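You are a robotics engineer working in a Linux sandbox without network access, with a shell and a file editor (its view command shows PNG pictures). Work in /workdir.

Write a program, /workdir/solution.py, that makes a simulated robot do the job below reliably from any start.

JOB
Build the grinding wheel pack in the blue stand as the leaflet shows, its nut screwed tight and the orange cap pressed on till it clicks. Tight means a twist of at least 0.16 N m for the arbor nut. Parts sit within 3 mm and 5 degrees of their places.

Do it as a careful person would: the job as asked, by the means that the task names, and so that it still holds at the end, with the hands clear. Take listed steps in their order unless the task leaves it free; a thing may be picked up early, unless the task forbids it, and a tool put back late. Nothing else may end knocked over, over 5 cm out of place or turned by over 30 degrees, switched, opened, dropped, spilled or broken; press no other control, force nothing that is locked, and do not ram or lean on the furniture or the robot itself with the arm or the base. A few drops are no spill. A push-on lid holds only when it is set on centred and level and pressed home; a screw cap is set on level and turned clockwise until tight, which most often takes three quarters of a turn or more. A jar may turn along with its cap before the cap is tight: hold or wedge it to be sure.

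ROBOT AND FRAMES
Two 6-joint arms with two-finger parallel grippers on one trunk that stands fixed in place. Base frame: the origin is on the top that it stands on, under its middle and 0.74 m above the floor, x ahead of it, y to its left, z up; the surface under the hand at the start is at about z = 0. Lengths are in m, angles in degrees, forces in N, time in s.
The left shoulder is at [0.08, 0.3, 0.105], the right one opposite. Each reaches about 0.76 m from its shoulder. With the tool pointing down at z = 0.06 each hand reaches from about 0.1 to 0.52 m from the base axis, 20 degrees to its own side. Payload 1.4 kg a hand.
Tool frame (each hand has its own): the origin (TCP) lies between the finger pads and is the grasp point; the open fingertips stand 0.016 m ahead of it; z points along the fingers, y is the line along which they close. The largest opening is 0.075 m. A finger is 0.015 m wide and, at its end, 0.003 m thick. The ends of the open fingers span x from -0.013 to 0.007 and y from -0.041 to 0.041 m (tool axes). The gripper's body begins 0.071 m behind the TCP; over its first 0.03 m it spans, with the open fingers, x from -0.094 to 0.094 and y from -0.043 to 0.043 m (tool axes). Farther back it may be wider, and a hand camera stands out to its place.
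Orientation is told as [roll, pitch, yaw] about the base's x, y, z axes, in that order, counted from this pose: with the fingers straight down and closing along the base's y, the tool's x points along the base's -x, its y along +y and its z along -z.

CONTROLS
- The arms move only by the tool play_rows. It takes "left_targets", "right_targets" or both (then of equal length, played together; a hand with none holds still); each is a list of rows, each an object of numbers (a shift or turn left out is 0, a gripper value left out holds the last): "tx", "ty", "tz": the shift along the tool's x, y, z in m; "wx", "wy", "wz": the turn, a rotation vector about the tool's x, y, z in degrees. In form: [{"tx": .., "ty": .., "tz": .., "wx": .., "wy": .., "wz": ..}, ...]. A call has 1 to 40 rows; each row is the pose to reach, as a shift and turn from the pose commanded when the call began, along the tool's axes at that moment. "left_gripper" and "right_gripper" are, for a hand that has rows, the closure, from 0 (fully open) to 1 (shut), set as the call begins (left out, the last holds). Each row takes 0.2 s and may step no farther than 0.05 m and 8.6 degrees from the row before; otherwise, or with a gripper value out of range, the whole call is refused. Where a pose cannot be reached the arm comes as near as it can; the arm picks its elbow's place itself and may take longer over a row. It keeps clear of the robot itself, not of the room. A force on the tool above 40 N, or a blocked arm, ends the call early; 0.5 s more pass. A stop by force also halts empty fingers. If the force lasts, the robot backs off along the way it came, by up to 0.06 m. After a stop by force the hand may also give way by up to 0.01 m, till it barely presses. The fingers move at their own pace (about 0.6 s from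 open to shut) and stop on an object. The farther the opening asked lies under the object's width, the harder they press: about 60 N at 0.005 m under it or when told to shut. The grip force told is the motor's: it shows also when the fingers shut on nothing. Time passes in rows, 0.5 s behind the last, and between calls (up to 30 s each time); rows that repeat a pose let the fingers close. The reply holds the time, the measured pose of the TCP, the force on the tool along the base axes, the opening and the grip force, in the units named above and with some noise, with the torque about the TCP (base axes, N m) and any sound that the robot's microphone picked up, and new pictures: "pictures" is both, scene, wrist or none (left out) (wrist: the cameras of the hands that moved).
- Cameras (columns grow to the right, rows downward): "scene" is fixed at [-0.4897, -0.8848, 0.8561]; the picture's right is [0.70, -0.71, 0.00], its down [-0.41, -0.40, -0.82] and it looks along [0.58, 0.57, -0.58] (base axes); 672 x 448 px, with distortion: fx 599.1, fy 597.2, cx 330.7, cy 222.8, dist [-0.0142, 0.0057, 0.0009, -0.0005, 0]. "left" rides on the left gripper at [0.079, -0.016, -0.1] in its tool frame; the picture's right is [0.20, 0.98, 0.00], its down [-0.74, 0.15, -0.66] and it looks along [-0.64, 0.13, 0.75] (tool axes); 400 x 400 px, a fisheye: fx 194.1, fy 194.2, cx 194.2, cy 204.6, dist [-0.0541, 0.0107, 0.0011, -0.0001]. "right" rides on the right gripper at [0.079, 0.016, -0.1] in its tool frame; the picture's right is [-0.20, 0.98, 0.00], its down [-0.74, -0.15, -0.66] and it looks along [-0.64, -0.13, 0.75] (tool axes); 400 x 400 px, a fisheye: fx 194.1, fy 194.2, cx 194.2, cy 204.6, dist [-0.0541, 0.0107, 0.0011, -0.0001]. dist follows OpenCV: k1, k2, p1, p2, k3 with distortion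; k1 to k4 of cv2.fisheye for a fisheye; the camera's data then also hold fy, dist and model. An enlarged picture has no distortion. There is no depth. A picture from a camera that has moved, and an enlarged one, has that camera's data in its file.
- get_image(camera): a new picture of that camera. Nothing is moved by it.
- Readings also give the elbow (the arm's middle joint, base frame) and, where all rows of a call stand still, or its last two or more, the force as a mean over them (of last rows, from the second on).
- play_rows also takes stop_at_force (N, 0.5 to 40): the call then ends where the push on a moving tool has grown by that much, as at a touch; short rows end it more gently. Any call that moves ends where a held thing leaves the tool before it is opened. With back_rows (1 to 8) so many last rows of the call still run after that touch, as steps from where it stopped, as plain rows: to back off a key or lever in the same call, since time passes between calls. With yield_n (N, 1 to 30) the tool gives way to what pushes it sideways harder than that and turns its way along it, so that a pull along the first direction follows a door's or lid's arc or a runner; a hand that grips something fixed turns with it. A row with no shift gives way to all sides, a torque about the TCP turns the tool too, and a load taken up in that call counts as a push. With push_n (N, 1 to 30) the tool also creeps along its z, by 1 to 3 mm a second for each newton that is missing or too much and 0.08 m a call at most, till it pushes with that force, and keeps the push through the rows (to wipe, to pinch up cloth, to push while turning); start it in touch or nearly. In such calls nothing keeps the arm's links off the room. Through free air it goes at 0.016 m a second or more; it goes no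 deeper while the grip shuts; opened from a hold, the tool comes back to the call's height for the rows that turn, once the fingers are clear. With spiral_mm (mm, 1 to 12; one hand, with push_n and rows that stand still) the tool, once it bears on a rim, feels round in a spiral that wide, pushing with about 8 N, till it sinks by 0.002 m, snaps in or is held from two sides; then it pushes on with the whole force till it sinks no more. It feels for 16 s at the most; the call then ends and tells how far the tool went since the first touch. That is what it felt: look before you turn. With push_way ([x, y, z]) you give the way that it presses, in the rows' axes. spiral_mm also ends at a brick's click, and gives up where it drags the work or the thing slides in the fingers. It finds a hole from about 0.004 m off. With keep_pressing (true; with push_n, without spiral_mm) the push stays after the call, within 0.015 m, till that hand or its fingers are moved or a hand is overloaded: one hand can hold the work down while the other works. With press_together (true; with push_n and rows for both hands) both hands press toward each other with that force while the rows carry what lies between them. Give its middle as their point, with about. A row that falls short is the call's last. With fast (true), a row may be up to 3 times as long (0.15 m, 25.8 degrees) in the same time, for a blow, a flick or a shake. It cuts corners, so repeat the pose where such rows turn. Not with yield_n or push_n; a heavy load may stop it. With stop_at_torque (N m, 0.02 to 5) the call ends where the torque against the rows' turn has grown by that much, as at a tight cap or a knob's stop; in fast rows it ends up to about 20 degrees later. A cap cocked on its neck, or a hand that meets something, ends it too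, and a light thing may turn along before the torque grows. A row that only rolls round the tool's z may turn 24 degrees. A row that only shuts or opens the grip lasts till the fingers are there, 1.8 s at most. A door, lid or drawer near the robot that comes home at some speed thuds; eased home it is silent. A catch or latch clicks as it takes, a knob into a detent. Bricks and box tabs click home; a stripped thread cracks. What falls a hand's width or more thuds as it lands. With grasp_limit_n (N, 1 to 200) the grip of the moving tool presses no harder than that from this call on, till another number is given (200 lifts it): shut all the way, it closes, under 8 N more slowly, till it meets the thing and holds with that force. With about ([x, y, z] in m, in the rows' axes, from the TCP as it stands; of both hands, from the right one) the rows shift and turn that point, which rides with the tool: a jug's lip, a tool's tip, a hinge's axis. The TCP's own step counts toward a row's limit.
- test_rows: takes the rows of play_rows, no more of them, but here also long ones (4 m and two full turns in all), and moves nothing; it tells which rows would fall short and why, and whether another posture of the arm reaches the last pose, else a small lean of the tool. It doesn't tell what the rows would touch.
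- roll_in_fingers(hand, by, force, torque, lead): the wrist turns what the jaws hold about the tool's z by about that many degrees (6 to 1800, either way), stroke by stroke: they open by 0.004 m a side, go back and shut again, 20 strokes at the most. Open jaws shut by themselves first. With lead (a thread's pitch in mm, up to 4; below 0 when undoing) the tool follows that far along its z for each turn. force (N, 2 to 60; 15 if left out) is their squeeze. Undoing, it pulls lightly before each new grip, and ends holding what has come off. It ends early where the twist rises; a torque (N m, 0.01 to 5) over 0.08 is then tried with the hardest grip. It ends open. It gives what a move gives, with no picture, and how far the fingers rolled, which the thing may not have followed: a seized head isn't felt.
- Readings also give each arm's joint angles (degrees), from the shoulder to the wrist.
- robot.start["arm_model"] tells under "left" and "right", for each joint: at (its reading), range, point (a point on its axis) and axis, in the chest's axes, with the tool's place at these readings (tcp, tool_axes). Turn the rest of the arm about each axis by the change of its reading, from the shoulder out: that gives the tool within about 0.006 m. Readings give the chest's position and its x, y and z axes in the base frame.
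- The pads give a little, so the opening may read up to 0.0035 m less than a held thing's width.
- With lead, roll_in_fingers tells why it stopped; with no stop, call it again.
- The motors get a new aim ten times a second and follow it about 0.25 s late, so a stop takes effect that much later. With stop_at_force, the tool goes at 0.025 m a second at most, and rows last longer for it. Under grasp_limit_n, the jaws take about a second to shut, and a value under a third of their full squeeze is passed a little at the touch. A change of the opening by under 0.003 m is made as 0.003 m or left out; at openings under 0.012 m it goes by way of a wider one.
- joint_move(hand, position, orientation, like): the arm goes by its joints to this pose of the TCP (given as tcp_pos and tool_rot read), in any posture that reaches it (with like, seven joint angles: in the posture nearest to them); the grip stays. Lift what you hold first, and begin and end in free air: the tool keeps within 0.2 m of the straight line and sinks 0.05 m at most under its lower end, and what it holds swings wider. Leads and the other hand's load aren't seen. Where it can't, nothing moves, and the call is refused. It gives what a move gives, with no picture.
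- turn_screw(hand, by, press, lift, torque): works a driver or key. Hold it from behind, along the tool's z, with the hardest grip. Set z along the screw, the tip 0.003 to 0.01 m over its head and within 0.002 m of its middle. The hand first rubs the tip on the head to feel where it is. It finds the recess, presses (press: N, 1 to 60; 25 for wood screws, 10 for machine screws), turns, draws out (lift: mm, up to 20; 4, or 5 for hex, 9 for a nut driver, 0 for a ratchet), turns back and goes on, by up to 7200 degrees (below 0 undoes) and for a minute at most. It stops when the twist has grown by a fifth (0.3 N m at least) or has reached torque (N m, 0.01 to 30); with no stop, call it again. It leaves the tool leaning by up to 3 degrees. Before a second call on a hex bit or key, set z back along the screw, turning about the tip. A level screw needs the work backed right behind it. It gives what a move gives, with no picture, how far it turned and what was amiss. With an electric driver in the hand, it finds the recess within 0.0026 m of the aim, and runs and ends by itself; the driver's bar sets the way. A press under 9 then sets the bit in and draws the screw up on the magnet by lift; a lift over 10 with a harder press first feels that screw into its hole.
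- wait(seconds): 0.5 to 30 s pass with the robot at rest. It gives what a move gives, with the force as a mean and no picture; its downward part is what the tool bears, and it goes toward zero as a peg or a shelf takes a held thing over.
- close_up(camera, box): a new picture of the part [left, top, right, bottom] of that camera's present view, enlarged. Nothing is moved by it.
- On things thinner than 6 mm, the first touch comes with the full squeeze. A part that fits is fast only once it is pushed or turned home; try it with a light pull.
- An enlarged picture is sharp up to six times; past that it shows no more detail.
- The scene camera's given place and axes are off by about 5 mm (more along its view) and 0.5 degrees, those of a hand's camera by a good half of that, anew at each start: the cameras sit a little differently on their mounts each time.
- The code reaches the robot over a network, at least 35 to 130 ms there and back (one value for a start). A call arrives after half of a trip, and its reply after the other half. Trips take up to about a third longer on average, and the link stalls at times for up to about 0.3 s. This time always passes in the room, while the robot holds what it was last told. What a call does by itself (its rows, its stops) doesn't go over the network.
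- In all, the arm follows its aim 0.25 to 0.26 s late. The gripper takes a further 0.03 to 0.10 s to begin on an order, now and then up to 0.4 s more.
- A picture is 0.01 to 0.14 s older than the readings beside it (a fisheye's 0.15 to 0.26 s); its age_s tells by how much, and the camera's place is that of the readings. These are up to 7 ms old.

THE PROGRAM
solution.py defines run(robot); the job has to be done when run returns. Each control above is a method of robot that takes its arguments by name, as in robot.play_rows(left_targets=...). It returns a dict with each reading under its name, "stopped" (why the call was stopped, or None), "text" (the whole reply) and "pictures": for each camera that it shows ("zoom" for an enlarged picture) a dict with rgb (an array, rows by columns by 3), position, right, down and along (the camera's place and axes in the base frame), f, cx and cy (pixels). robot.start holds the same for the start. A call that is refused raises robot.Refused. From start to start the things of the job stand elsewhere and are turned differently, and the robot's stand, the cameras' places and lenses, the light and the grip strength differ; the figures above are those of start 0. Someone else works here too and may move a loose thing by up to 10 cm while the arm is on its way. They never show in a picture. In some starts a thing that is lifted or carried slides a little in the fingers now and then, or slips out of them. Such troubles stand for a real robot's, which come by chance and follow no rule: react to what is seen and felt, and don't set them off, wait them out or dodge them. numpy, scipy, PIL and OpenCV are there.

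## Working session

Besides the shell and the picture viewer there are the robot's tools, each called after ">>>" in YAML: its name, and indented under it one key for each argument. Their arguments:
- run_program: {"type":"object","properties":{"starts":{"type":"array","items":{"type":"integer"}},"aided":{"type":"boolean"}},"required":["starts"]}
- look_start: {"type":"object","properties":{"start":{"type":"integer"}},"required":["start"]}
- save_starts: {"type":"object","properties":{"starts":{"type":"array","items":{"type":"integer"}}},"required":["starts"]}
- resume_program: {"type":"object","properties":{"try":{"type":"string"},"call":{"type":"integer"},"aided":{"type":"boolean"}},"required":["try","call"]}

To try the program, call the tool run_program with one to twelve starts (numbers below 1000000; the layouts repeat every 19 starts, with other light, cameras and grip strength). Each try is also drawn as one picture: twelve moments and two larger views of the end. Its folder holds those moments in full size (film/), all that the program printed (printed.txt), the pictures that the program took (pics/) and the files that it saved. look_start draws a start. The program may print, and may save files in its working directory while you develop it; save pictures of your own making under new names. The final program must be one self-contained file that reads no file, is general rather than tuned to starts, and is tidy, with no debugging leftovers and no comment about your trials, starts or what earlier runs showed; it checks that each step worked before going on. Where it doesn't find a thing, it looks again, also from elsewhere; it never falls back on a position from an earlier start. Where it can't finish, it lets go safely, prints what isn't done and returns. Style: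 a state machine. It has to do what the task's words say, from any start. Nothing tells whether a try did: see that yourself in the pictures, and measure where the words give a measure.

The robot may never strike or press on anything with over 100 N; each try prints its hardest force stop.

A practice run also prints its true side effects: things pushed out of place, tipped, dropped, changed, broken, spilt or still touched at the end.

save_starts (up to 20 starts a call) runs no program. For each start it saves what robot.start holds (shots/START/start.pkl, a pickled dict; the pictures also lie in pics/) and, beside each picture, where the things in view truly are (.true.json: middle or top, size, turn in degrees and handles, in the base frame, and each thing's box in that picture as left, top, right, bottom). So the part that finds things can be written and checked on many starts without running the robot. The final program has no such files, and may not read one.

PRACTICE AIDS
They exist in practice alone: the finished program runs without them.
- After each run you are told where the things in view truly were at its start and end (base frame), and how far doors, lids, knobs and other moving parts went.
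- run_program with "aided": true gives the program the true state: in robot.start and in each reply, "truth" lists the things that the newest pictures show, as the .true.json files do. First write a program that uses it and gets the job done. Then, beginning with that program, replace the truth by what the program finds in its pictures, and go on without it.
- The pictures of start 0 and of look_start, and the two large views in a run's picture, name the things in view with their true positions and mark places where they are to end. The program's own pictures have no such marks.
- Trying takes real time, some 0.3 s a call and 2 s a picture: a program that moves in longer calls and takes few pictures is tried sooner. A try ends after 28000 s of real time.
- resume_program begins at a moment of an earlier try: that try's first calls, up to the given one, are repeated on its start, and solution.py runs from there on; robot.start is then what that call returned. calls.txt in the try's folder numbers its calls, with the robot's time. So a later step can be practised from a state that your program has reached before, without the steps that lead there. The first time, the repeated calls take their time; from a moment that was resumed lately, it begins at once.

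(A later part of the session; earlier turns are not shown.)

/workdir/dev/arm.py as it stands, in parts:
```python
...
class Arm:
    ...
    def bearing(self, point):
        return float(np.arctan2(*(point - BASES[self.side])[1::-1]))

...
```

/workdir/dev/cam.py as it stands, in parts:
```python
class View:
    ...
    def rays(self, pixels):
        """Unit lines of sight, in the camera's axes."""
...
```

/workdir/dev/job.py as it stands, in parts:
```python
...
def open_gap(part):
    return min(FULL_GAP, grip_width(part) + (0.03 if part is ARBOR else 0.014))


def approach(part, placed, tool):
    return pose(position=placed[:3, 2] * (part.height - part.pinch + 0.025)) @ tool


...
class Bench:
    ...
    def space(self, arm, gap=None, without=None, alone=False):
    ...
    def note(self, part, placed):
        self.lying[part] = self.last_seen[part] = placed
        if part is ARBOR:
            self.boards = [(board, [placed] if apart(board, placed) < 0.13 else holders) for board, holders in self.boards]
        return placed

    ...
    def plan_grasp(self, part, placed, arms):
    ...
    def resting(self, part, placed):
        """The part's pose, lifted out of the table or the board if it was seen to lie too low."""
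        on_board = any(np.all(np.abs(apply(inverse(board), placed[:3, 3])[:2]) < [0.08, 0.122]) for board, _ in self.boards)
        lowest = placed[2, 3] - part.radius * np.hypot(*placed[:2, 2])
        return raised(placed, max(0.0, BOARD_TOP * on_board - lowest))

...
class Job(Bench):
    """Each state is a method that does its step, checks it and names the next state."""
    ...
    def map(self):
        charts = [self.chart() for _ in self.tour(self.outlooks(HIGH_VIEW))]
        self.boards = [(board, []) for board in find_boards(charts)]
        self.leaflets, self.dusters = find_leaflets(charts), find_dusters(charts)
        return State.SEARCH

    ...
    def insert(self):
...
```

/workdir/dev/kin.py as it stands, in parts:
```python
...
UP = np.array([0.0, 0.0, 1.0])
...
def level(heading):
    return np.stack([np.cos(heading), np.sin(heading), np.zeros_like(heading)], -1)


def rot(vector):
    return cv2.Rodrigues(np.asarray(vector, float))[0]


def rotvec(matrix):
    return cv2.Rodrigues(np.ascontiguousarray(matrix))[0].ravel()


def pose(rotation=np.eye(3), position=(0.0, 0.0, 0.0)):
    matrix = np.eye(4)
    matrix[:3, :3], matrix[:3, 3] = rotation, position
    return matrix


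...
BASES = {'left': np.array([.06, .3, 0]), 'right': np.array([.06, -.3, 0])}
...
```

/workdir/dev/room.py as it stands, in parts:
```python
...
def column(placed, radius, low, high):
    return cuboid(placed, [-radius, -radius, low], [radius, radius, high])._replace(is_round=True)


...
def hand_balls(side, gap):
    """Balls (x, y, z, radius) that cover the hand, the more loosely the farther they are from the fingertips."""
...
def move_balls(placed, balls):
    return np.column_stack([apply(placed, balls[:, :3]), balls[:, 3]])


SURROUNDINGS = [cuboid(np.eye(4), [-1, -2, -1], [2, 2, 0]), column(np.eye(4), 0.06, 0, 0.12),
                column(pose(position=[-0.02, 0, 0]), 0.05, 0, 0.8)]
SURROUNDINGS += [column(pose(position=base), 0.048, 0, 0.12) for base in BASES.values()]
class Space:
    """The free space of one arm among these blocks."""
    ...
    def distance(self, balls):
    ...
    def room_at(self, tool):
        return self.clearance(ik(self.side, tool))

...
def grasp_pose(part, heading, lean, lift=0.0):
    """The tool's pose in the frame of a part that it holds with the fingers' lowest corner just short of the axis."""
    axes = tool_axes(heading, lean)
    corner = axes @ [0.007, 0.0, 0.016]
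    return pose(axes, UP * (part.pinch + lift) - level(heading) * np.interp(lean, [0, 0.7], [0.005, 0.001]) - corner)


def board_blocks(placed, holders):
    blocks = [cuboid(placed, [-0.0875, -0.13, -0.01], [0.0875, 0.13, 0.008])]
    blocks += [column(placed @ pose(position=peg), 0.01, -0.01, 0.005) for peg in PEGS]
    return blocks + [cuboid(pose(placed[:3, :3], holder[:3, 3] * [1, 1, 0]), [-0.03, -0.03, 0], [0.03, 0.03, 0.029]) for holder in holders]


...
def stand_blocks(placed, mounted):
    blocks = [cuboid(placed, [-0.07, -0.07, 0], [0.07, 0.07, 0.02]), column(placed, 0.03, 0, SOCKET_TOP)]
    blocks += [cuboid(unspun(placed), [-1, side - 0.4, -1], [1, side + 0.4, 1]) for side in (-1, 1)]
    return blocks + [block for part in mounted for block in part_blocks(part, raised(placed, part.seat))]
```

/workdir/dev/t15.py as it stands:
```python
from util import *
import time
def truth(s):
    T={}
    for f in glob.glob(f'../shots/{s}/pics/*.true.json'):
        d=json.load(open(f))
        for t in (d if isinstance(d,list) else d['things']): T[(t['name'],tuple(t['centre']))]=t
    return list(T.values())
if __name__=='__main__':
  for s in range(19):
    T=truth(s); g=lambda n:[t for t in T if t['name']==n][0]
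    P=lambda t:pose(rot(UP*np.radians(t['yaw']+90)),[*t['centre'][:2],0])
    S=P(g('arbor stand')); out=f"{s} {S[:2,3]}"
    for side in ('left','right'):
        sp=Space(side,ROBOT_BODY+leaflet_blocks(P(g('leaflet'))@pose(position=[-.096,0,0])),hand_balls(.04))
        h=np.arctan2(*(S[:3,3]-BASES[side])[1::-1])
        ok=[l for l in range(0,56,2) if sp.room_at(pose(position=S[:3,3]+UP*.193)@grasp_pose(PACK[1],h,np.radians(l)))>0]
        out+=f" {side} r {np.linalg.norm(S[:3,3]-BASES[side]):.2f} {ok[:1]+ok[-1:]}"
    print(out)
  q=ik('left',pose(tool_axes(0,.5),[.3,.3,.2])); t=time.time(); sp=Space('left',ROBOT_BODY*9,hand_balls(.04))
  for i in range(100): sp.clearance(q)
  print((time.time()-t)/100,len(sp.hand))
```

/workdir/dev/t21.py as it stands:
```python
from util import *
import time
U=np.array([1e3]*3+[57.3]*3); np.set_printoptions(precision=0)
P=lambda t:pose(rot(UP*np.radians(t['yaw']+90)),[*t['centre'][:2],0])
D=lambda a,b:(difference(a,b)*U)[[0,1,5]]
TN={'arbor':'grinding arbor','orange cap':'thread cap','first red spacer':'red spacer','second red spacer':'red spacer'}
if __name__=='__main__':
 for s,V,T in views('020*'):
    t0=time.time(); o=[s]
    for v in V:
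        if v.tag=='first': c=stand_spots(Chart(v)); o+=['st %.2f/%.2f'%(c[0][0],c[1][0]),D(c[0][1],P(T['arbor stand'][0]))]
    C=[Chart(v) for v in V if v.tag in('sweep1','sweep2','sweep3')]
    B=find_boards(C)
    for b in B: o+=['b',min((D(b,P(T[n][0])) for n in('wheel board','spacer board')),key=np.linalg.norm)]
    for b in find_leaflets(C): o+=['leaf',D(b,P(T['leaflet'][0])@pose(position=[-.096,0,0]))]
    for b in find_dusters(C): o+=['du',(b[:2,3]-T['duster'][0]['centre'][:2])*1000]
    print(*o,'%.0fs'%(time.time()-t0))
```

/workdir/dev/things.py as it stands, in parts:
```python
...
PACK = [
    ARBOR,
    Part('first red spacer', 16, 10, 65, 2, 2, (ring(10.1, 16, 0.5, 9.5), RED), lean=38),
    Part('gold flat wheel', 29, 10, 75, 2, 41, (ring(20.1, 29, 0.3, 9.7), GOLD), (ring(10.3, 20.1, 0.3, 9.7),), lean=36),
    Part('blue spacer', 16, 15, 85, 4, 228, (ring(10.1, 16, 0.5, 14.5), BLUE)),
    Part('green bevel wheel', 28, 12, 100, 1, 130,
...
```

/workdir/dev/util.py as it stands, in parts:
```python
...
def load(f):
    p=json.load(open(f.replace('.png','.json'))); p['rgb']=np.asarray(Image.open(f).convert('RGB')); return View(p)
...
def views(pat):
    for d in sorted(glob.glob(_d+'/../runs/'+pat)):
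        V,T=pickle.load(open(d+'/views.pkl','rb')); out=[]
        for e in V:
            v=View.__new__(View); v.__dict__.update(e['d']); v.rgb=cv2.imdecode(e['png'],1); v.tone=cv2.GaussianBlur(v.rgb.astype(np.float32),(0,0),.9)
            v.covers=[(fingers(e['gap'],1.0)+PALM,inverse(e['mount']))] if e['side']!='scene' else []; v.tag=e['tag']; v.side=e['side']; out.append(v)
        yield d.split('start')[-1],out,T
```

>>> run_program:
  starts: [15,6]
  aided: true

```text
start 15: the program ran to its end; ended at 502 s after 285 calls; force stops 0; side effects: none; picture: runs/021_start15/film.png
truly, at the start (base frame, m): arbor stand middle [0.297, 0.033, 0.023], turned -88.0 degrees; grinding arbor middle [0.363, -0.295, 0.087], turned -90.0 degrees; red spacer middle [0.458, -0.275, 0.005], turned -28.0 degrees; gold flat wheel middle [0.289, 0.206, 0.013], turned -168.0 degrees; blue spacer middle [0.282, -0.185, 0.016], turned -101.0 degrees; green bevel wheel middle [0.354, 0.338, 0.014], turned -92.0 degrees; red spacer middle [0.227, -0.415, 0.005], turned -70.0 degrees; purple cup wheel middle [0.232, 0.361, 0.017], turned -21.0 degrees; yellow spacer middle [0.254, -0.088, 0.019], turned 14.0 degrees; brass washer middle [0.357, 0.454, 0.004], turned 174.0 degrees; arbor nut middle [0.527, 0.308, 0.006], turned 37.0 degrees; thread cap middle [0.087, -0.138, 0.008], turned -150.0 degrees; wheel board middle [0.309, 0.254, 0.007], turned -92.0 degrees; spacer board middle [0.32, -0.21, 0.015], turned -90.0 degrees; duster middle [0.286, 0.542, 0.023], its own corners [[0.331, 0.58, 0.001], [0.387, 0.484, 0.002], [0.283, 0.556, 0.058], [0.262, 0.645, 0.001]], 23% lying open; leaflet middle [0.574, 0.04, 0.133], turned -90.0 degrees
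truly, at the end (base frame, m): arbor stand middle [0.297, 0.033, 0.023], turned -88.0 degrees; grinding arbor middle [0.298, 0.033, 0.103], turned -39.0 degrees; gold flat wheel middle [0.298, 0.033, 0.08], turned 156.0 degrees; green bevel wheel middle [0.298, 0.033, 0.106], turned -146.0 degrees; purple cup wheel middle [0.298, 0.033, 0.131], turned -108.0 degrees; yellow spacer middle [0.298, 0.033, 0.139], turned 20.0 degrees; brass washer middle [0.357, 0.454, 0.004], turned 174.0 degrees; arbor nut middle [0.527, 0.308, 0.006], turned 37.0 degrees; duster middle [0.286, 0.542, 0.023], its own corners [[0.331, 0.58, 0.001], [0.387, 0.484, 0.002], [0.283, 0.556, 0.058], [0.262, 0.645, 0.001]], 23% lying open; spacer board middle [0.32, -0.21, 0.015], turned -90.0 degrees; wheel board middle [0.309, 0.254, 0.007], turned -92.0 degrees
setback 278 pick brass washer : no hand can get at the brass washer
setback 280 pick brass washer : no hand can get at the brass washer
setback 282 pick brass washer : no hand can get at the brass washer
setback 284 pick brass washer : no hand can get at the brass washer
Not done: brass washer, arbor nut, orange cap
calls 285 cpu 42

start 6: the program ran to its end; ended at 331 s after 183 calls; force stops 0; side effects: none; picture: runs/021_start6/film.png
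truly, at the start (base frame, m): arbor stand middle [0.248, -0.101, 0.023], turned -90.0 degrees; grinding arbor middle [0.298, -0.463, 0.087], turned -89.0 degrees; red spacer middle [0.297, -0.521, 0.009], turned 14.0 degrees; gold flat wheel middle [0.332, 0.037, 0.013], turned -23.0 degrees; blue spacer middle [0.153, -0.285, 0.012], turned -67.0 degrees; green bevel wheel middle [0.309, 0.213, 0.014], turned -92.0 degrees; red spacer middle [0.355, -0.38, 0.009], turned -105.0 degrees; purple cup wheel middle [0.477, 0.153, 0.009], turned 69.0 degrees; yellow spacer middle [0.413, -0.451, 0.011], turned -77.0 degrees; brass washer middle [0.062, 0.143, 0.004], turned -52.0 degrees; arbor nut middle [0.185, 0.221, 0.014], turned -113.0 degrees; thread cap middle [0.261, -0.218, 0.008], turned 5.0 degrees; spacer board middle [0.255, -0.378, 0.015], turned -89.0 degrees; leaflet middle [0.519, -0.116, 0.133], turned -92.0 degrees; duster middle [0.236, 0.392, 0.023], its own corners [[0.281, 0.43, 0.001], [0.337, 0.334, 0.002], [0.233, 0.406, 0.058], [0.212, 0.495, 0.001]], 23% lying open; wheel board middle [0.264, 0.129, 0.007], turned -92.0 degrees
truly, at the end (base frame, m): arbor stand middle [0.248, -0.101, 0.023], turned -90.0 degrees; grinding arbor middle [0.248, -0.102, 0.103], turned -7.0 degrees; gold flat wheel middle [0.248, -0.102, 0.08], turned -44.0 degrees; blue spacer middle [0.153, -0.285, 0.012], turned -67.0 degrees; green bevel wheel middle [0.309, 0.213, 0.014], turned -92.0 degrees; red spacer middle [0.355, -0.38, 0.009], turned -105.0 degrees; purple cup wheel middle [0.477, 0.153, 0.009], turned 69.0 degrees; yellow spacer middle [0.413, -0.451, 0.011], turned -77.0 degrees; brass washer middle [0.062, 0.143, 0.004], turned -52.0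 degrees; arbor nut middle [0.185, 0.22, 0.014], turned -113.0 degrees; thread cap middle [0.261, -0.218, 0.008], turned 5.0 degrees; duster middle [0.236, 0.392, 0.023], its own corners [[0.281, 0.43, 0.001], [0.337, 0.334, 0.002], [0.233, 0.406, 0.058], [0.212, 0.495, 0.001]], 23% lying open; spacer board middle [0.255, -0.378, 0.015], turned -89.0 degrees; wheel board middle [0.264, 0.129, 0.007], turned -92.0 degrees
setback 176 pick blue spacer : no hand can get at the blue spacer
setback 178 pick blue spacer : no hand can get at the blue spacer
setback 180 pick blue spacer : no hand can get at the blue spacer
setback 182 pick blue spacer : no hand can get at the blue spacer
Not done: blue spacer, green bevel wheel, second red spacer, purple cup wheel, yellow spacer, brass washer, arbor nut, orange cap
calls 183 cpu 42
```

```bash
cd /workdir && grep -v "move \|colour" runs/021_start6/log.txt | cut -c1-170 | awk '/== pick/{exit} {print}' | tail -62; grep -A3 "== check" runs/021_start15/log.txt | grep fit | cut -c1-170
```

```text
[63 124s]   fit#50 orange cap m 0.25 at [ 56.  136.9   4.8] tilt 16.6 moved [  4.   -9.1   0.8  -7.9 -14.6  -0.5] | vs truth [-206.8  355.9    4. ] tilt 0
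[64 124s]   fit#51 blue spacer m 0.35 at [ 253.6 -117.2   16. ] tilt 0.6 moved [-2.4  8.8 12.  -0.6  0.1  0.2] | vs truth [100.6 167.8  11.5] tilt 17
[67 131s]   fit#52 arbor nut m 0.31 at [285.6 -14.1   1.2] tilt 13.6 moved [13.6 -8.1 -2.8 13.4  2.7 -0.6] | vs truth [ 100.9 -236.5   -6.9] tilt 0
[68 131s]   fit#53 arbor nut m 0.30 at [296.8 214.    0.4] tilt 18.7 moved [  0.8 -12.   -3.6  11.1 -15.1   0. ] | vs truth [110.3  -8.2  -7.9] tilt 0
[69 131s]   fit#54 gold flat wheel m 0.48 at [305.3 362.7   8.7] tilt 50.4 moved [ 13.3  16.7   4.7 -31.3  39.6   2.8] | vs truth [-23.7 328.2  -1.1] tilt 0
[69 131s]   fit#55 yellow spacer m 0.24 at [296.6 349.2   8.5] tilt 23.4 moved [ 4.6  3.2  4.5 21.8  8.6 -1.9] | vs truth [-114.9  796.1    7.6] tilt 0
[69 131s]   fit#56 brass washer m 0.15 at [300.3 344.9  14.2] tilt 2.2 moved [ 8.3 -1.1 10.2 -1.3 -1.8 -0.6] | vs truth [238.1 201.9  14.2] tilt 0
[69 131s]   fit#57 orange cap m 0.49 at [301.3 342.2  16.9] tilt 19.0 moved [ 9.3 -3.8 12.9 17.3  7.9  0.8] | vs truth [ 41.4 558.   16. ] tilt 0
[69 131s]   note gold flat wheel [305.3 362.7   8.7]
[70 131s]   fit#58 green bevel wheel m 0.91 at [300.2 217.9   6.1] tilt 0.7 moved [ 4.2 -0.1  2.1  0.5  0.6  0.7] | vs truth [-8.7  4.9 -1.9] tilt 0
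[70 131s]   note green bevel wheel [300.2 217.9   6.1]
[71 131s]   fit#59 arbor m 0.20 at [307.2  53.8  11.4] tilt 0.3 moved [11.2  6.8  3.4 -0.3  0.1  1.3] | vs truth [  9.4 517.2   2.4] tilt 0
[72 131s]   fit#60 blue spacer m 0.35 at [ 247.8 -117.6   24.4] tilt 1.5 moved [-0.2  8.4 20.4  1.3  0.8  0.6] | vs truth [ 94.9 167.2  19.9] tilt 17
[73 131s]   fit#61 gold flat wheel m 0.88 at [325.2  41.4   4.2] tilt 0.6 moved [ 25.2 -20.6   0.2   0.4   0.5   0.4] | vs truth [-6.7  4.4 -3.8] tilt 0
[73 131s]   fit#62 brass washer m 0.17 at [323.7  59.2  14.8] tilt 25.7 moved [ 23.7  -2.8  10.8  14.4 -21.4   1.9] | vs truth [260.3 -84.8  14.4] tilt 0
[73 131s]   fit#63 orange cap m 0.21 at [310.8  33.8  10.9] tilt 1.6 moved [ 10.8 -28.2   6.9  -1.1   1.2  -1. ] | vs truth [ 49.9 251.9  10.4] tilt 0
[73 131s]   note gold flat wheel [325.2  41.4   4.2]
[76 138s]   fit#64 gold flat wheel m 0.14 at [281.2 438.4   4.6] tilt 18.8 moved [-2.8 -3.6  0.6 15.4 10.8 -1. ] | vs truth [-49.9 400.   -3.6] tilt 0
[76 138s]   fit#65 yellow spacer m 0.25 at [292.7 438.1   7.2] tilt 26.7 moved [  8.7  -3.9   3.2  -5.2 -26.2   1.3] | vs truth [-125.2  890.     6. ] tilt 0
[76 138s]   fit#66 brass washer m 0.22 at [284.2 445.   15.1] tilt 12.6 moved [ 0.2  3.  11.1 -7.2 10.3  0.2] | vs truth [222.9 302.5  15. ] tilt 0
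[76 138s]   fit#67 orange cap m 0.21 at [289.3 434.7  10. ] tilt 22.8 moved [ 5.3 -7.3  6.  15.2 17.   1.7] | vs truth [ 30.5 650.8   8.9] tilt 0
[77 138s]   fit#68 gold flat wheel m 0.12 at [302.  366.3  12.7] tilt 35.0 moved [  6.   24.3   8.7 -26.   23.4   1.8] | vs truth [-28.1 331.5   3.7] tilt 0
[77 138s]   fit#69 yellow spacer m 0.26 at [295.7 346.7  11.6] tilt 13.9 moved [-0.3  4.7  7.6  3.9 13.3 -1.3] | vs truth [-114.8  797.    11.3] tilt 0
[77 138s]   fit#70 brass washer m 0.23 at [303.2 346.7   8.6] tilt 15.6 moved [  7.2   4.7   4.6 -15.6  -0.3  -0.6] | vs truth [241.2 204.8   8.4] tilt 0
[78 138s]   fit#71 gold flat wheel m 0.12 at [299.8 365.8  14.8] tilt 36.4 moved [ -0.2  23.8  10.8 -29.2  21.6   3. ] | vs truth [-30.5 331.3   5.8] tilt 0
[78 138s]   fit#72 brass washer m 0.21 at [303.3 346.7   7.5] tilt 15.1 moved [  3.3   4.7   3.5 -15.   -1.9  -0.1] | vs truth [241.2 204.7   7.4] tilt 0
[78 138s]   fit#73 orange cap m 0.36 at [300.1 343.4  19.6] tilt 13.5 moved [ 0.1  1.4 15.6  2.1 13.3 -0.1] | vs truth [ 40.9 561.2  18.8] tilt 0
[79 138s]   fit#74 gold flat wheel m 0.10 at [305.  369.2   3.8] tilt 31.1 moved [  1.  -16.8  -0.2 -26.   17.1  -1.1] | vs truth [-25.5 334.4  -4.9] tilt 0
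[79 138s]   fit#75 brass washer m 0.16 at [302.2 390.5  11.7] tilt 20.2 moved [ -1.8   4.5   7.7 -14.1  14.4   0.4] | vs truth [241.2 248.4  11.4] tilt 0
[79 138s]   fit#76 orange cap m 0.26 at [306.1 385.4  13.1] tilt 13.8 moved [  2.1  -0.6   9.1 -13.3  -3.9  -0.4] | vs truth [ 44.6 605.1  12.4] tilt 0
[83 147s]   fit#77 arbor nut m 0.26 at [ 192.5 -770.2    0.1] tilt 24.9 moved [-7.5 -4.2 -3.9 24.8  1.7 -1.1] | vs truth [   7.7 -993.7   -8.5] tilt 0
[84 147s]   fit#78 first red spacer m 0.93 at [ 298.3 -516.2    3.5] tilt 15.8 moved [ 6.3 -2.2 -0.5 15.8  0.7 -1.5] | vs truth [ 1.4  3.4 -0.7] tilt 17
[84 147s]   fit#79 second red spacer m 0.93 at [ 298.3 -516.2    3.5] tilt 15.8 moved [ 6.3 -2.2 -0.5 15.8  0.7 -1.5] | vs truth [ 1.4  3.4 -0.7] tilt 17
[84 147s]   note first red spacer [ 298.3 -516.2    3.5]
[85 147s]   fit#80 gold flat wheel m 0.21 at [ 415.5 -458.     4.1] tilt 15.4 moved [19.5 -8.   0.1  1.2 15.4 -5.2] | vs truth [  84.8 -495.1   -4.1] tilt 0
[85 147s]   fit#81 yellow spacer m 0.98 at [ 412.9 -445.4   -2.5] tilt 0.8 moved [16.9  4.6 -6.5 -0.7  0.4 -0.6] | vs truth [-0.   5.7 -2.5] tilt 0
[85 147s]   fit#82 brass washer m 0.40 at [ 414.5 -446.1    5.1] tilt 29.8 moved [ 18.5   3.9   1.1 -19.  -22.9   1.4] | vs truth [ 351.  -587.8    4.6] tilt 0
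[85 147s]   note yellow spacer [ 412.9 -445.4   -2.5]
[88 152s]   fit#83 first red spacer m 0.96 at [ 351.9 -374.8    2.8] tilt 17.4 moved [ 7.9 -0.8 -1.2 -0.4 17.4  2.5] | vs truth [-1.6  5.2 -1.4] tilt 17
[88 152s]   fit#84 second red spacer m 0.96 at [ 351.9 -374.8    2.8] tilt 17.4 moved [ 7.9 -0.8 -1.2 -0.4 17.4  2.5] | vs truth [-1.6  5.2 -1.4] tilt 17
[88 152s]   note second red spacer [ 351.9 -374.8    2.8]
[89 152s]   fit#85 arbor nut m 0.24 at [ 243.6 -726.9    7.4] tilt 29.1 moved [ -0.4  -4.9   3.4   4.9 -28.6   0.7] | vs truth [  55.7 -948.4   -1.4] tilt 0
[90 152s]   fit#86 arbor m 0.62 at [ 302.7 -462.6    7.1] tilt 1.8 moved [ 5.9 -4.7 -0.9 -1.6 -0.9 -0. ] | vs truth [ 3.5  2.5 -1.9] tilt 0
[90 152s]   note arbor [ 302.7 -462.6    7.1]
[93 156s]   fit#87 gold flat wheel m 0.07 at [ 260.7 -196.5   10.8] tilt 25.0 moved [  8.7  21.5   6.8  19.6 -15.4   1.7] | vs truth [ -72.6 -235.2    2.4] tilt 0
[93 156s]   fit#88 brass washer m 0.22 at [ 252.8 -210.4   -1.7] tilt 23.1 moved [  0.8   7.6  -5.7 -12.5  19.4   2. ] | vs truth [ 192.1 -352.5   -2. ] tilt 0
[93 156s]   fit#89 orange cap m 0.79 at [ 256.7 -214.8   -1.6] tilt 0.2 moved [ 4.7  3.2 -5.6  0.1  0.2 -0.1] | vs truth [-4.3  3.2 -2.1] tilt 0
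[93 156s]   note orange cap [ 256.7 -214.8   -1.6]
[98 163s]   fit#90 arbor nut m 0.31 at [ 0.5 15.7  3. ] tilt 24.1 moved [ -3.5  17.7  -1.  -21.8 -10.2   1.1] | vs truth [-185.6 -203.1   -5.5] tilt 0
[99 163s]   fit#91 gold flat wheel m 0.22 at [ 43.1 156.9 -10.9] tilt 15.3 moved [-12.9  30.9 -14.9 -15.2   2.    4.4] | vs truth [-288.8  121.2  -19.1] tilt 0
[99 163s]   fit#92 yellow spacer m 0.39 at [ 52.1 149.8 -12.5] tilt 20.7 moved [ -3.9  23.8 -16.5 -20.7   1.5  -0.2] | vs truth [-360.6  604.7  -13.2] tilt 0
[99 163s]   fit#93 brass washer m 0.89 at [ 53.8 143.    3.2] tilt 0.6 moved [-2.2 17.  -0.8  0.6  0.1 -0. ] | vs truth [-8.2 -0.1  3.2] tilt 0
[99 163s]   fit#94 orange cap m 0.40 at [ 53.5 127.3  15.6] tilt 17.2 moved [ -2.5   1.3  11.6  10.8 -13.4   1.2] | vs truth [-209.2  343.8   14.7] tilt 0
[99 163s]   note brass washer [ 53.8 143.    3.2]
[100 163s]   fit#95 arbor nut m 0.29 at [-1.7 20.9 -4. ] tilt 22.2 moved [ 26.3 -29.1  -8.  -20.8  -7.7   1. ] | vs truth [-187.5 -198.   -12.5] tilt 0
[104 175s]   fit#96 arbor nut m 0.57 at [173.4 224.9  13.9] tilt 7.0 moved [ 5.4 -1.1  9.9  6.6 -2.4  0.5] | vs truth [-11.9   3.2   5.9] tilt 0
[105 175s]   fit#97 arbor nut m 0.31 at [284.2 -21.5   0.3] tilt 11.5 moved [ -3.8 -19.5  -3.7   1.3 -11.5   1. ] | vs truth [  98.  -242.7   -7.8] tilt 0
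[108 179s]   fit#98 arbor nut m 0.74 at [177.  223.6  11.1] tilt 10.9 moved [  1.    1.6   7.1   1.3 -10.8   0.1] | vs truth [-9.1  2.5  3. ] tilt 0
[108 179s]   note arbor nut [177.  223.6  11.1]
[111 182s]   fit#99 blue spacer m 0.13 at [233.3 -97.    9.9] tilt 22.9 moved [-10.7 -11.    5.9  13.9  18.3  -1.9] | vs truth [ 82.6 186.2   4.9] tilt 17
[115 195s]   fit#100 blue spacer m 0.84 at [ 152.6 -286.4    6.4] tilt 17.0 moved [  4.6  -4.4   2.4  -0.1 -17.    0.4] | vs truth [-2.6 -1.4  1.5] tilt 17
[115 195s]   note blue spacer [ 152.6 -286.4    6.4]
[115 190s]   fit#86 stand m 0.84 at [299.8  31.8  -1. ] tilt 0.2 moved [ 0.6  0.7 -1.   0.1 -0.1  0.3] 
[116 190s]   fit#87 arbor m 0.66 at [299.4  31.3  25.2] tilt 0.2 moved [-0.4 -0.4  1.2 -0.3  0.1 -0. ] | vs truth [ 2.5 -1.5  0.2] tilt 0
[139 235s]   fit#93 stand m 0.72 at [299.   32.3  -0.4] tilt 0.2 moved [-0.2  1.2 -0.4  0.2  0.1  0.6] 
[140 235s]   fit#94 first red spacer m 0.65 at [299.1  32.5  64.6] tilt 1.1 moved [ 0.   0.5 -0.   0.8 -0.5 -0. ] | vs truth [ 2.1 -0.6 -0.4] tilt 0
[160 275s]   fit#100 stand m 0.42 at [299.6  30.4  -0.7] tilt 0.5 moved [ 0.5 -0.7 -0.7 -0.2  0.5 -0.4] 
[161 275s]   fit#101 gold flat wheel m 0.88 at [299.8  31.2  74.5] tilt 0.4 moved [-0.4  0.6  0.2  0.1 -0.  -0. ] | vs truth [ 1.9 -1.8 -0.5] tilt 0
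[181 315s]   fit#107 stand m 0.77 at [298.8  32.3  -0.6] tilt 0.3 moved [-0.4  1.2 -0.6  0.2  0.2  0.6] 
[182 315s]   fit#108 blue spacer m 0.78 at [299.3  32.3  84.7] tilt 0.9 moved [ 0.2  0.3  0.3  0.6 -0.7 -0. ] | vs truth [ 1.2 -0.8 -0.8] tilt 0
[204 357s]   fit#114 stand m 0.46 at [298.9  31.2  -0.6] tilt 0.4 moved [-0.3  0.1 -0.6 -0.1  0.4  0. ] 
[205 357s]   fit#115 green bevel wheel m 0.87 at [299.7  31.4  99.7] tilt 0.4 moved [ 0.2  0.1  0.2 -0.2 -0.1  0. ] | vs truth [ 1.7 -1.5 -0.3] tilt 0
[230 402s]   fit#121 stand m 0.78 at [300.3  31.1  -0.4] tilt 0.2 moved [ 1.1  0.  -0.4  0.   0.2  0.3] 
[231 402s]   fit#122 second red spacer m 0.76 at [300.5  31.5 111.7] tilt 1.2 moved [-0.1  0.4  0.2  1.  -0.8 -0. ] | vs truth [ 3.4 -1.6 -0.3] tilt 0
[256 448s]   fit#128 stand m 0.58 at [299.5  31.3  -0.7] tilt 0.2 moved [ 0.3  0.2 -0.7 -0.1  0.2 -0.1] 
[257 448s]   fit#129 purple cup wheel m 0.70 at [300.4  31.1 121.8] tilt 0.2 moved [ 0.5 -0.4  0.6 -0.1 -0.2  0. ] | vs truth [ 2.4 -1.8 -0.7] tilt 0
[277 485s]   fit#135 stand m 0.73 at [299.8  31.2  -0.5] tilt 0.3 moved [ 0.6  0.1 -0.5  0.2  0.2  0.3] 
[278 485s]   fit#136 yellow spacer m 0.69 at [300.2  31.1 128.2] tilt 0.4 moved [-0.1  0.3  0.7  0.1 -0.3 -0. ] | vs truth [ 2.2 -2.   0.2] tilt 0
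```

```bash
cd /workdir/dev && cat > t26.py <<'EOF'
from t15 import *
exec(compile(open('job.py').read(),'job.py','exec'))
from t21 import TN,P
class R: pass
def world(s):
    r=R(); r.start=pickle.load(open(f'../shots/{s}/start.pkl','rb')); J=Job(r); T=collections.defaultdict(list)
    for t in truth(s)+(truth(19) if s==0 else []):
        if all(t['centre']!=u['centre'] for u in T[t['name']]): T[t['name']].append(t)
    for _,V,TT in views(f'020_start{s}'): T=collections.defaultdict(list,TT)
    J.stand=P(T['arbor stand'][0]); J.boards=[(P(T[n][0]),[]) for n in('wheel board','spacer board')]; J.leaflets=[P(T['leaflet'][0])@pose(position=[-.096,0,0])]
    for part in PACK:
        ts=T[TN.get(part.name,part.name)]
        if len(ts)<1+('second' in part.name): continue
        t=ts['second' in part.name]; c=np.array(t['centre']); best=None
        sp=Space('left',[b for bd in J.boards for b in board_blocks(*bd)]+stand_blocks(J.stand,[])+SURROUNDINGS[:1],None)
        rim=np.column_stack([level(np.arange(36)*np.pi/18)*part.radius,np.zeros(36)]); rim=np.concatenate([rim,rim*.8,rim*.65])
        for a in np.arange(36)*np.pi/18 if t['tilt']>1 else [0.]:
            Rm=rot(level(a)*np.radians(t['tilt'])); pl=pose(Rm,c-Rm[:,2]*part.height/2); d=sum(min(0,sp.distance(b[None])) for b in move_balls(pl,rim))
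            if best is None or d>best[0]: best=(d,pl)
        J.note(part,best[1])
    return J
if __name__=='__main__':
  for s in map(int,sys.argv[1:]) if sys.argv[1:] else range(19):
    J=world(s); o=[]; t0=time.time()
    for part in PACK:
        if part in J.lying:
            pl=J.lying[part]; tilt=np.degrees(np.arccos(pl[2,2]))
            try:
                g=J.plan_grasp(part,J.resting(part,pl),J.arms); turn=np.degrees(g.heading-g.arm.bearing(pl[:3,3]))
                if not g.mounts or g.lift or abs(turn)>45 or abs(np.degrees(g.lean)-part.lean)>12: o.append('%s(%.2f,%.2f t%.0f): %s T%.0f L%.0f +%.0f%s'%(part.name.split()[-2:][0][:4],*pl[:2,3],tilt,g.arm.side[0],turn,np.degrees(g.lean),g.lift*1000,'' if g.mounts else ' PASS'))
            except Setback: o.append('%s(%.2f,%.2f t%.0f): FAIL'%(part.name,*pl[:2,3],tilt))
            del J.lying[part]
        J.mounted.append(part)
    print(s,'; '.join(o),'%.0fs'%(time.time()-t0))
EOF
python t26.py
python - <<'EOF'
import sys; sys.path.insert(0,'/workdir/dev')
from util import *
for s,pts in ((0,[(188,262),(120,160),(55,62)]),(6,[(420,272),(540,182),(650,103)]),(18,[(218,295),(150,187),(88,92),(75,20)])):
    v=load(f'/workdir/shots/{s}/pics/000_scene.png')
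    for px in pts:
        r=v.told[:3,:3]@v.rays(px); o=v.told[:3,3]; print(s,o+r*(-o[1])/r[1])
EOF
```

```text
0 red(0.23,-0.25 t27): l T-60 L30 +2 1s
1 arbo(0.51,0.31 t0): l T-60 L24 +0 1s
2 oran(0.28,-0.20 t0): l T0 L24 +0 0s
3 cup(0.17,0.34 t0): l T40 L0 +0 PASS; oran(0.07,-0.13 t0): r T-60 L30 +0 1s
4  0s
5 yell(0.07,-0.11 t0): r T-60 L32 +0 1s
6 blue spacer(0.16,-0.28 t17): FAIL; bras(0.06,0.14 t0): l T-50 L30 +0; arbo(0.18,0.22 t0): l T50 L28 +0 1s
7 arbo(0.15,0.40 t0): l T-90 L30 +2 1s
8 flat(0.06,0.15 t0): r T50 L36 +0; yell(0.20,-0.30 t0): r T-70 L30 +0 1s
9 arbo(0.26,0.03 t18): l T-10 L36 +0 PASS; oran(0.40,-0.20 t29): r T-20 L24 +0 1s
10  0s
11 red(0.18,-0.37 t0): r T-80 L36 +0; arbo(0.56,0.13 t0): l T0 L24 +0 PASS; oran(0.13,-0.24 t0): l T-50 L30 +0 PASS 1s
12 flat(0.11,0.15 t0): l T-50 L36 +0 0s
13  0s
14  1s
15 arbo(0.53,0.31 t0): l T-70 L24 +0 0s
16 yell(0.36,-0.56 t19): r T-50 L24 +0; arbo(0.51,0.17 t0): l T0 L24 +0 PASS 1s
17  0s
18 blue(0.57,-0.13 t0): r T60 L36 +0; cup(0.16,0.33 t0): l T40 L-6 +0 PASS; oran(0.34,-0.30 t0): r T0 L28 +0 1s
0 [-0.01  0.    0.08]
0 [-0.1   0.    0.35]
0 [-0.16  0.    0.54]
6 [-0.    0.    0.14]
6 [-0.1   0.    0.41]
6 [-0.16 -0.    0.55]
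18 [ 0.   -0.    0.08]
18 [-0.08  0.    0.37]
18 [-0.13  0.    0.54]
18 [-0.12  0.    0.64]
```

```bash
cd /workdir/dev && python - <<'EOF'
s=open('room.py').read()
s=s.replace('''column(np.eye(4), 0.06, 0, 0.12),
                column(pose(position=[-0.02, 0, 0]), 0.05, 0, 0.8)]''','''column(np.eye(4), 0.048, 0, 0.1),
                column(pose(rot([0, -0.31, 0]), UP * 0.08), 0.028, 0, 0.7)]''')
open('room.py','w').write(s)
EOF
python t26.py 6 11 8; cat > t27.py <<'EOF'
from t26 import *
part=PACK[int(sys.argv[1])]
sp={s:Space(s,SURROUNDINGS,hand_balls(s,open_gap(part))) for s in BASES}
for x in np.arange(.2,-.05,-.02):
    row='%5.2f '%x
    for y in np.arange(.5,-.01,-.02):
        pl=pose(position=[x,y,0]); c='.'
        if sp['left'].distance(np.array([[x,y,.03,part.radius]]))<0: c='#'
        else:
          for s in sp:
            b=np.arctan2(*(pl[:3,3]-BASES[s])[1::-1])
            for lean,turn in itertools.product(range(42,-25,-6),range(-110,111,10)):
                t=pl@grasp_pose(part,b+np.radians(turn),np.radians(lean))
                if sp[s].room_at(t)>-.002 and sp[s].room_at(approach(part,pl,t))>.005: c=s[0]; break
            if c!='.': break
        row+=c+' '
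    print(row)
EOF
python t27.py 3; grep -l "out of reach" ../runs/*/log.txt; grep -B12 "out of reach," ../runs/012_start3/log.txt | cut -c1-150 | grep -v move
```

```text
6 blue spacer(0.16,-0.28 t17): FAIL; bras(0.06,0.14 t0): l T-50 L30 +0; arbo(0.18,0.22 t0): l T50 L28 +0 1s
11 red(0.18,-0.37 t0): r T-80 L36 +0; arbo(0.56,0.13 t0): l T0 L24 +0 PASS; oran(0.13,-0.24 t0): l T-50 L30 +0 PASS 1s
8 yell(0.20,-0.30 t0): r T-70 L30 +0 0s
 0.20 l l l l l l l l l l l l l l l l l l l l l l l l l l 
 0.18 l l l l l l l l l l l l l l l l l l l l l l l l l l 
 0.16 l l l l l l l l l l l l l l l l l l l l l l l l l l 
 0.14 l l l l l l l l . . . r r l l l l l l l l l l l l l 
 0.12 l l l l l l l . . # # # r r l l l l l l l l l l l l 
 0.10 l l l l l l . . # # # # # r r l l l l l l l l l l l 
 0.08 l l l l l l . # # # # # # # r l l l l l l l l l l l 
 0.06 l l l l l l . # # # # # # # r l l l l l l l l l # # 
 0.04 l l l l l l . # # # # # # # r l l l l l l l l # # # 
 0.02 l l l l l l . . # # # # # . r l l l l l l l # # # # 
 0.00 l l l l l l l . . # # # . . l l l l l l l l # # # # 
-0.02 l l l l l l l . . . . . . l l l l l l l l l # # # # 
-0.04 l l l l l l l l . . . l l l l l l l l l l l l # # # 
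../runs/008_start3/log.txt
```

```bash
cd /workdir/dev && cat > t28.py <<'EOF'
from t26 import *
J=world(6); part=PACK[3]; pl=J.lying[part]; print(pl)
for p in PACK[:3]: del J.lying[p]; J.mounted.append(p)
for arm in J.arms:
    sp=J.space(arm,open_gap(part),part,alone=True); out=[]
    for share,lean,turn,lift in itertools.product((1,.5,0),range(-48,67,6),range(-120,121,10),(0,.004)):
        base=pose(rot(rotvec(pl[:3,:3])*share),pl[:3,3])
        t=base@grasp_pose(part,arm.bearing(pl[:3,3])+np.radians(turn),np.radians(lean),lift)
        a,b=sp.room_at(t),sp.room_at(approach(part,base,t))
        if a>-.002 and b>.005: out.append((share,lean,turn,lift,round(a*1000),round(b*1000)))
    print(arm.side,len(out)); 
    for sh in (1,.5,0): print([o[1:] for o in out if o[0]==sh][::3][:16])
EOF
python t28.py; grep -B12 "out of reach," ../runs/008_start3/log.txt | cut -c1-150 | grep -v move
```

```text
[[ 1.  0. -0.  0.]
 [ 0.  1.  0. -0.]
 [ 0. -0.  1.  0.]
 [ 0.  0.  0.  1.]]
left 23
[(-42, 120, 0.004, -1, 23), (-30, 120, 0, 0, 24), (54, -60, 0.004, 8, 9)]
[(48, -50, 0, 3, 8)]
[(42, -40, 0, 1, 11), (42, -20, 0.004, 0, 6), (48, -30, 0.004, 0, 12), (48, -10, 0.004, 0, 7)]
right 6
[]
[]
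[(-36, -30, 0.004, -2, 6), (-24, -50, 0.004, 0, 6)]
[68 96s]     grip (0.05,) gap 50.2 0.1
[68 96s] == check arbor
[69 99s] == pick first red spacer
[69 99s]   grasp right turn 0 lean 36 lift 0 True
[71 103s]   grasp right turn 0 lean 36 lift 0.002 True
[75 107s]    TEXT play_rows ["right hand out of reach, approached as far as the arm can: row 2 (row 2: the arm would meet the robot's body; short by 0
```

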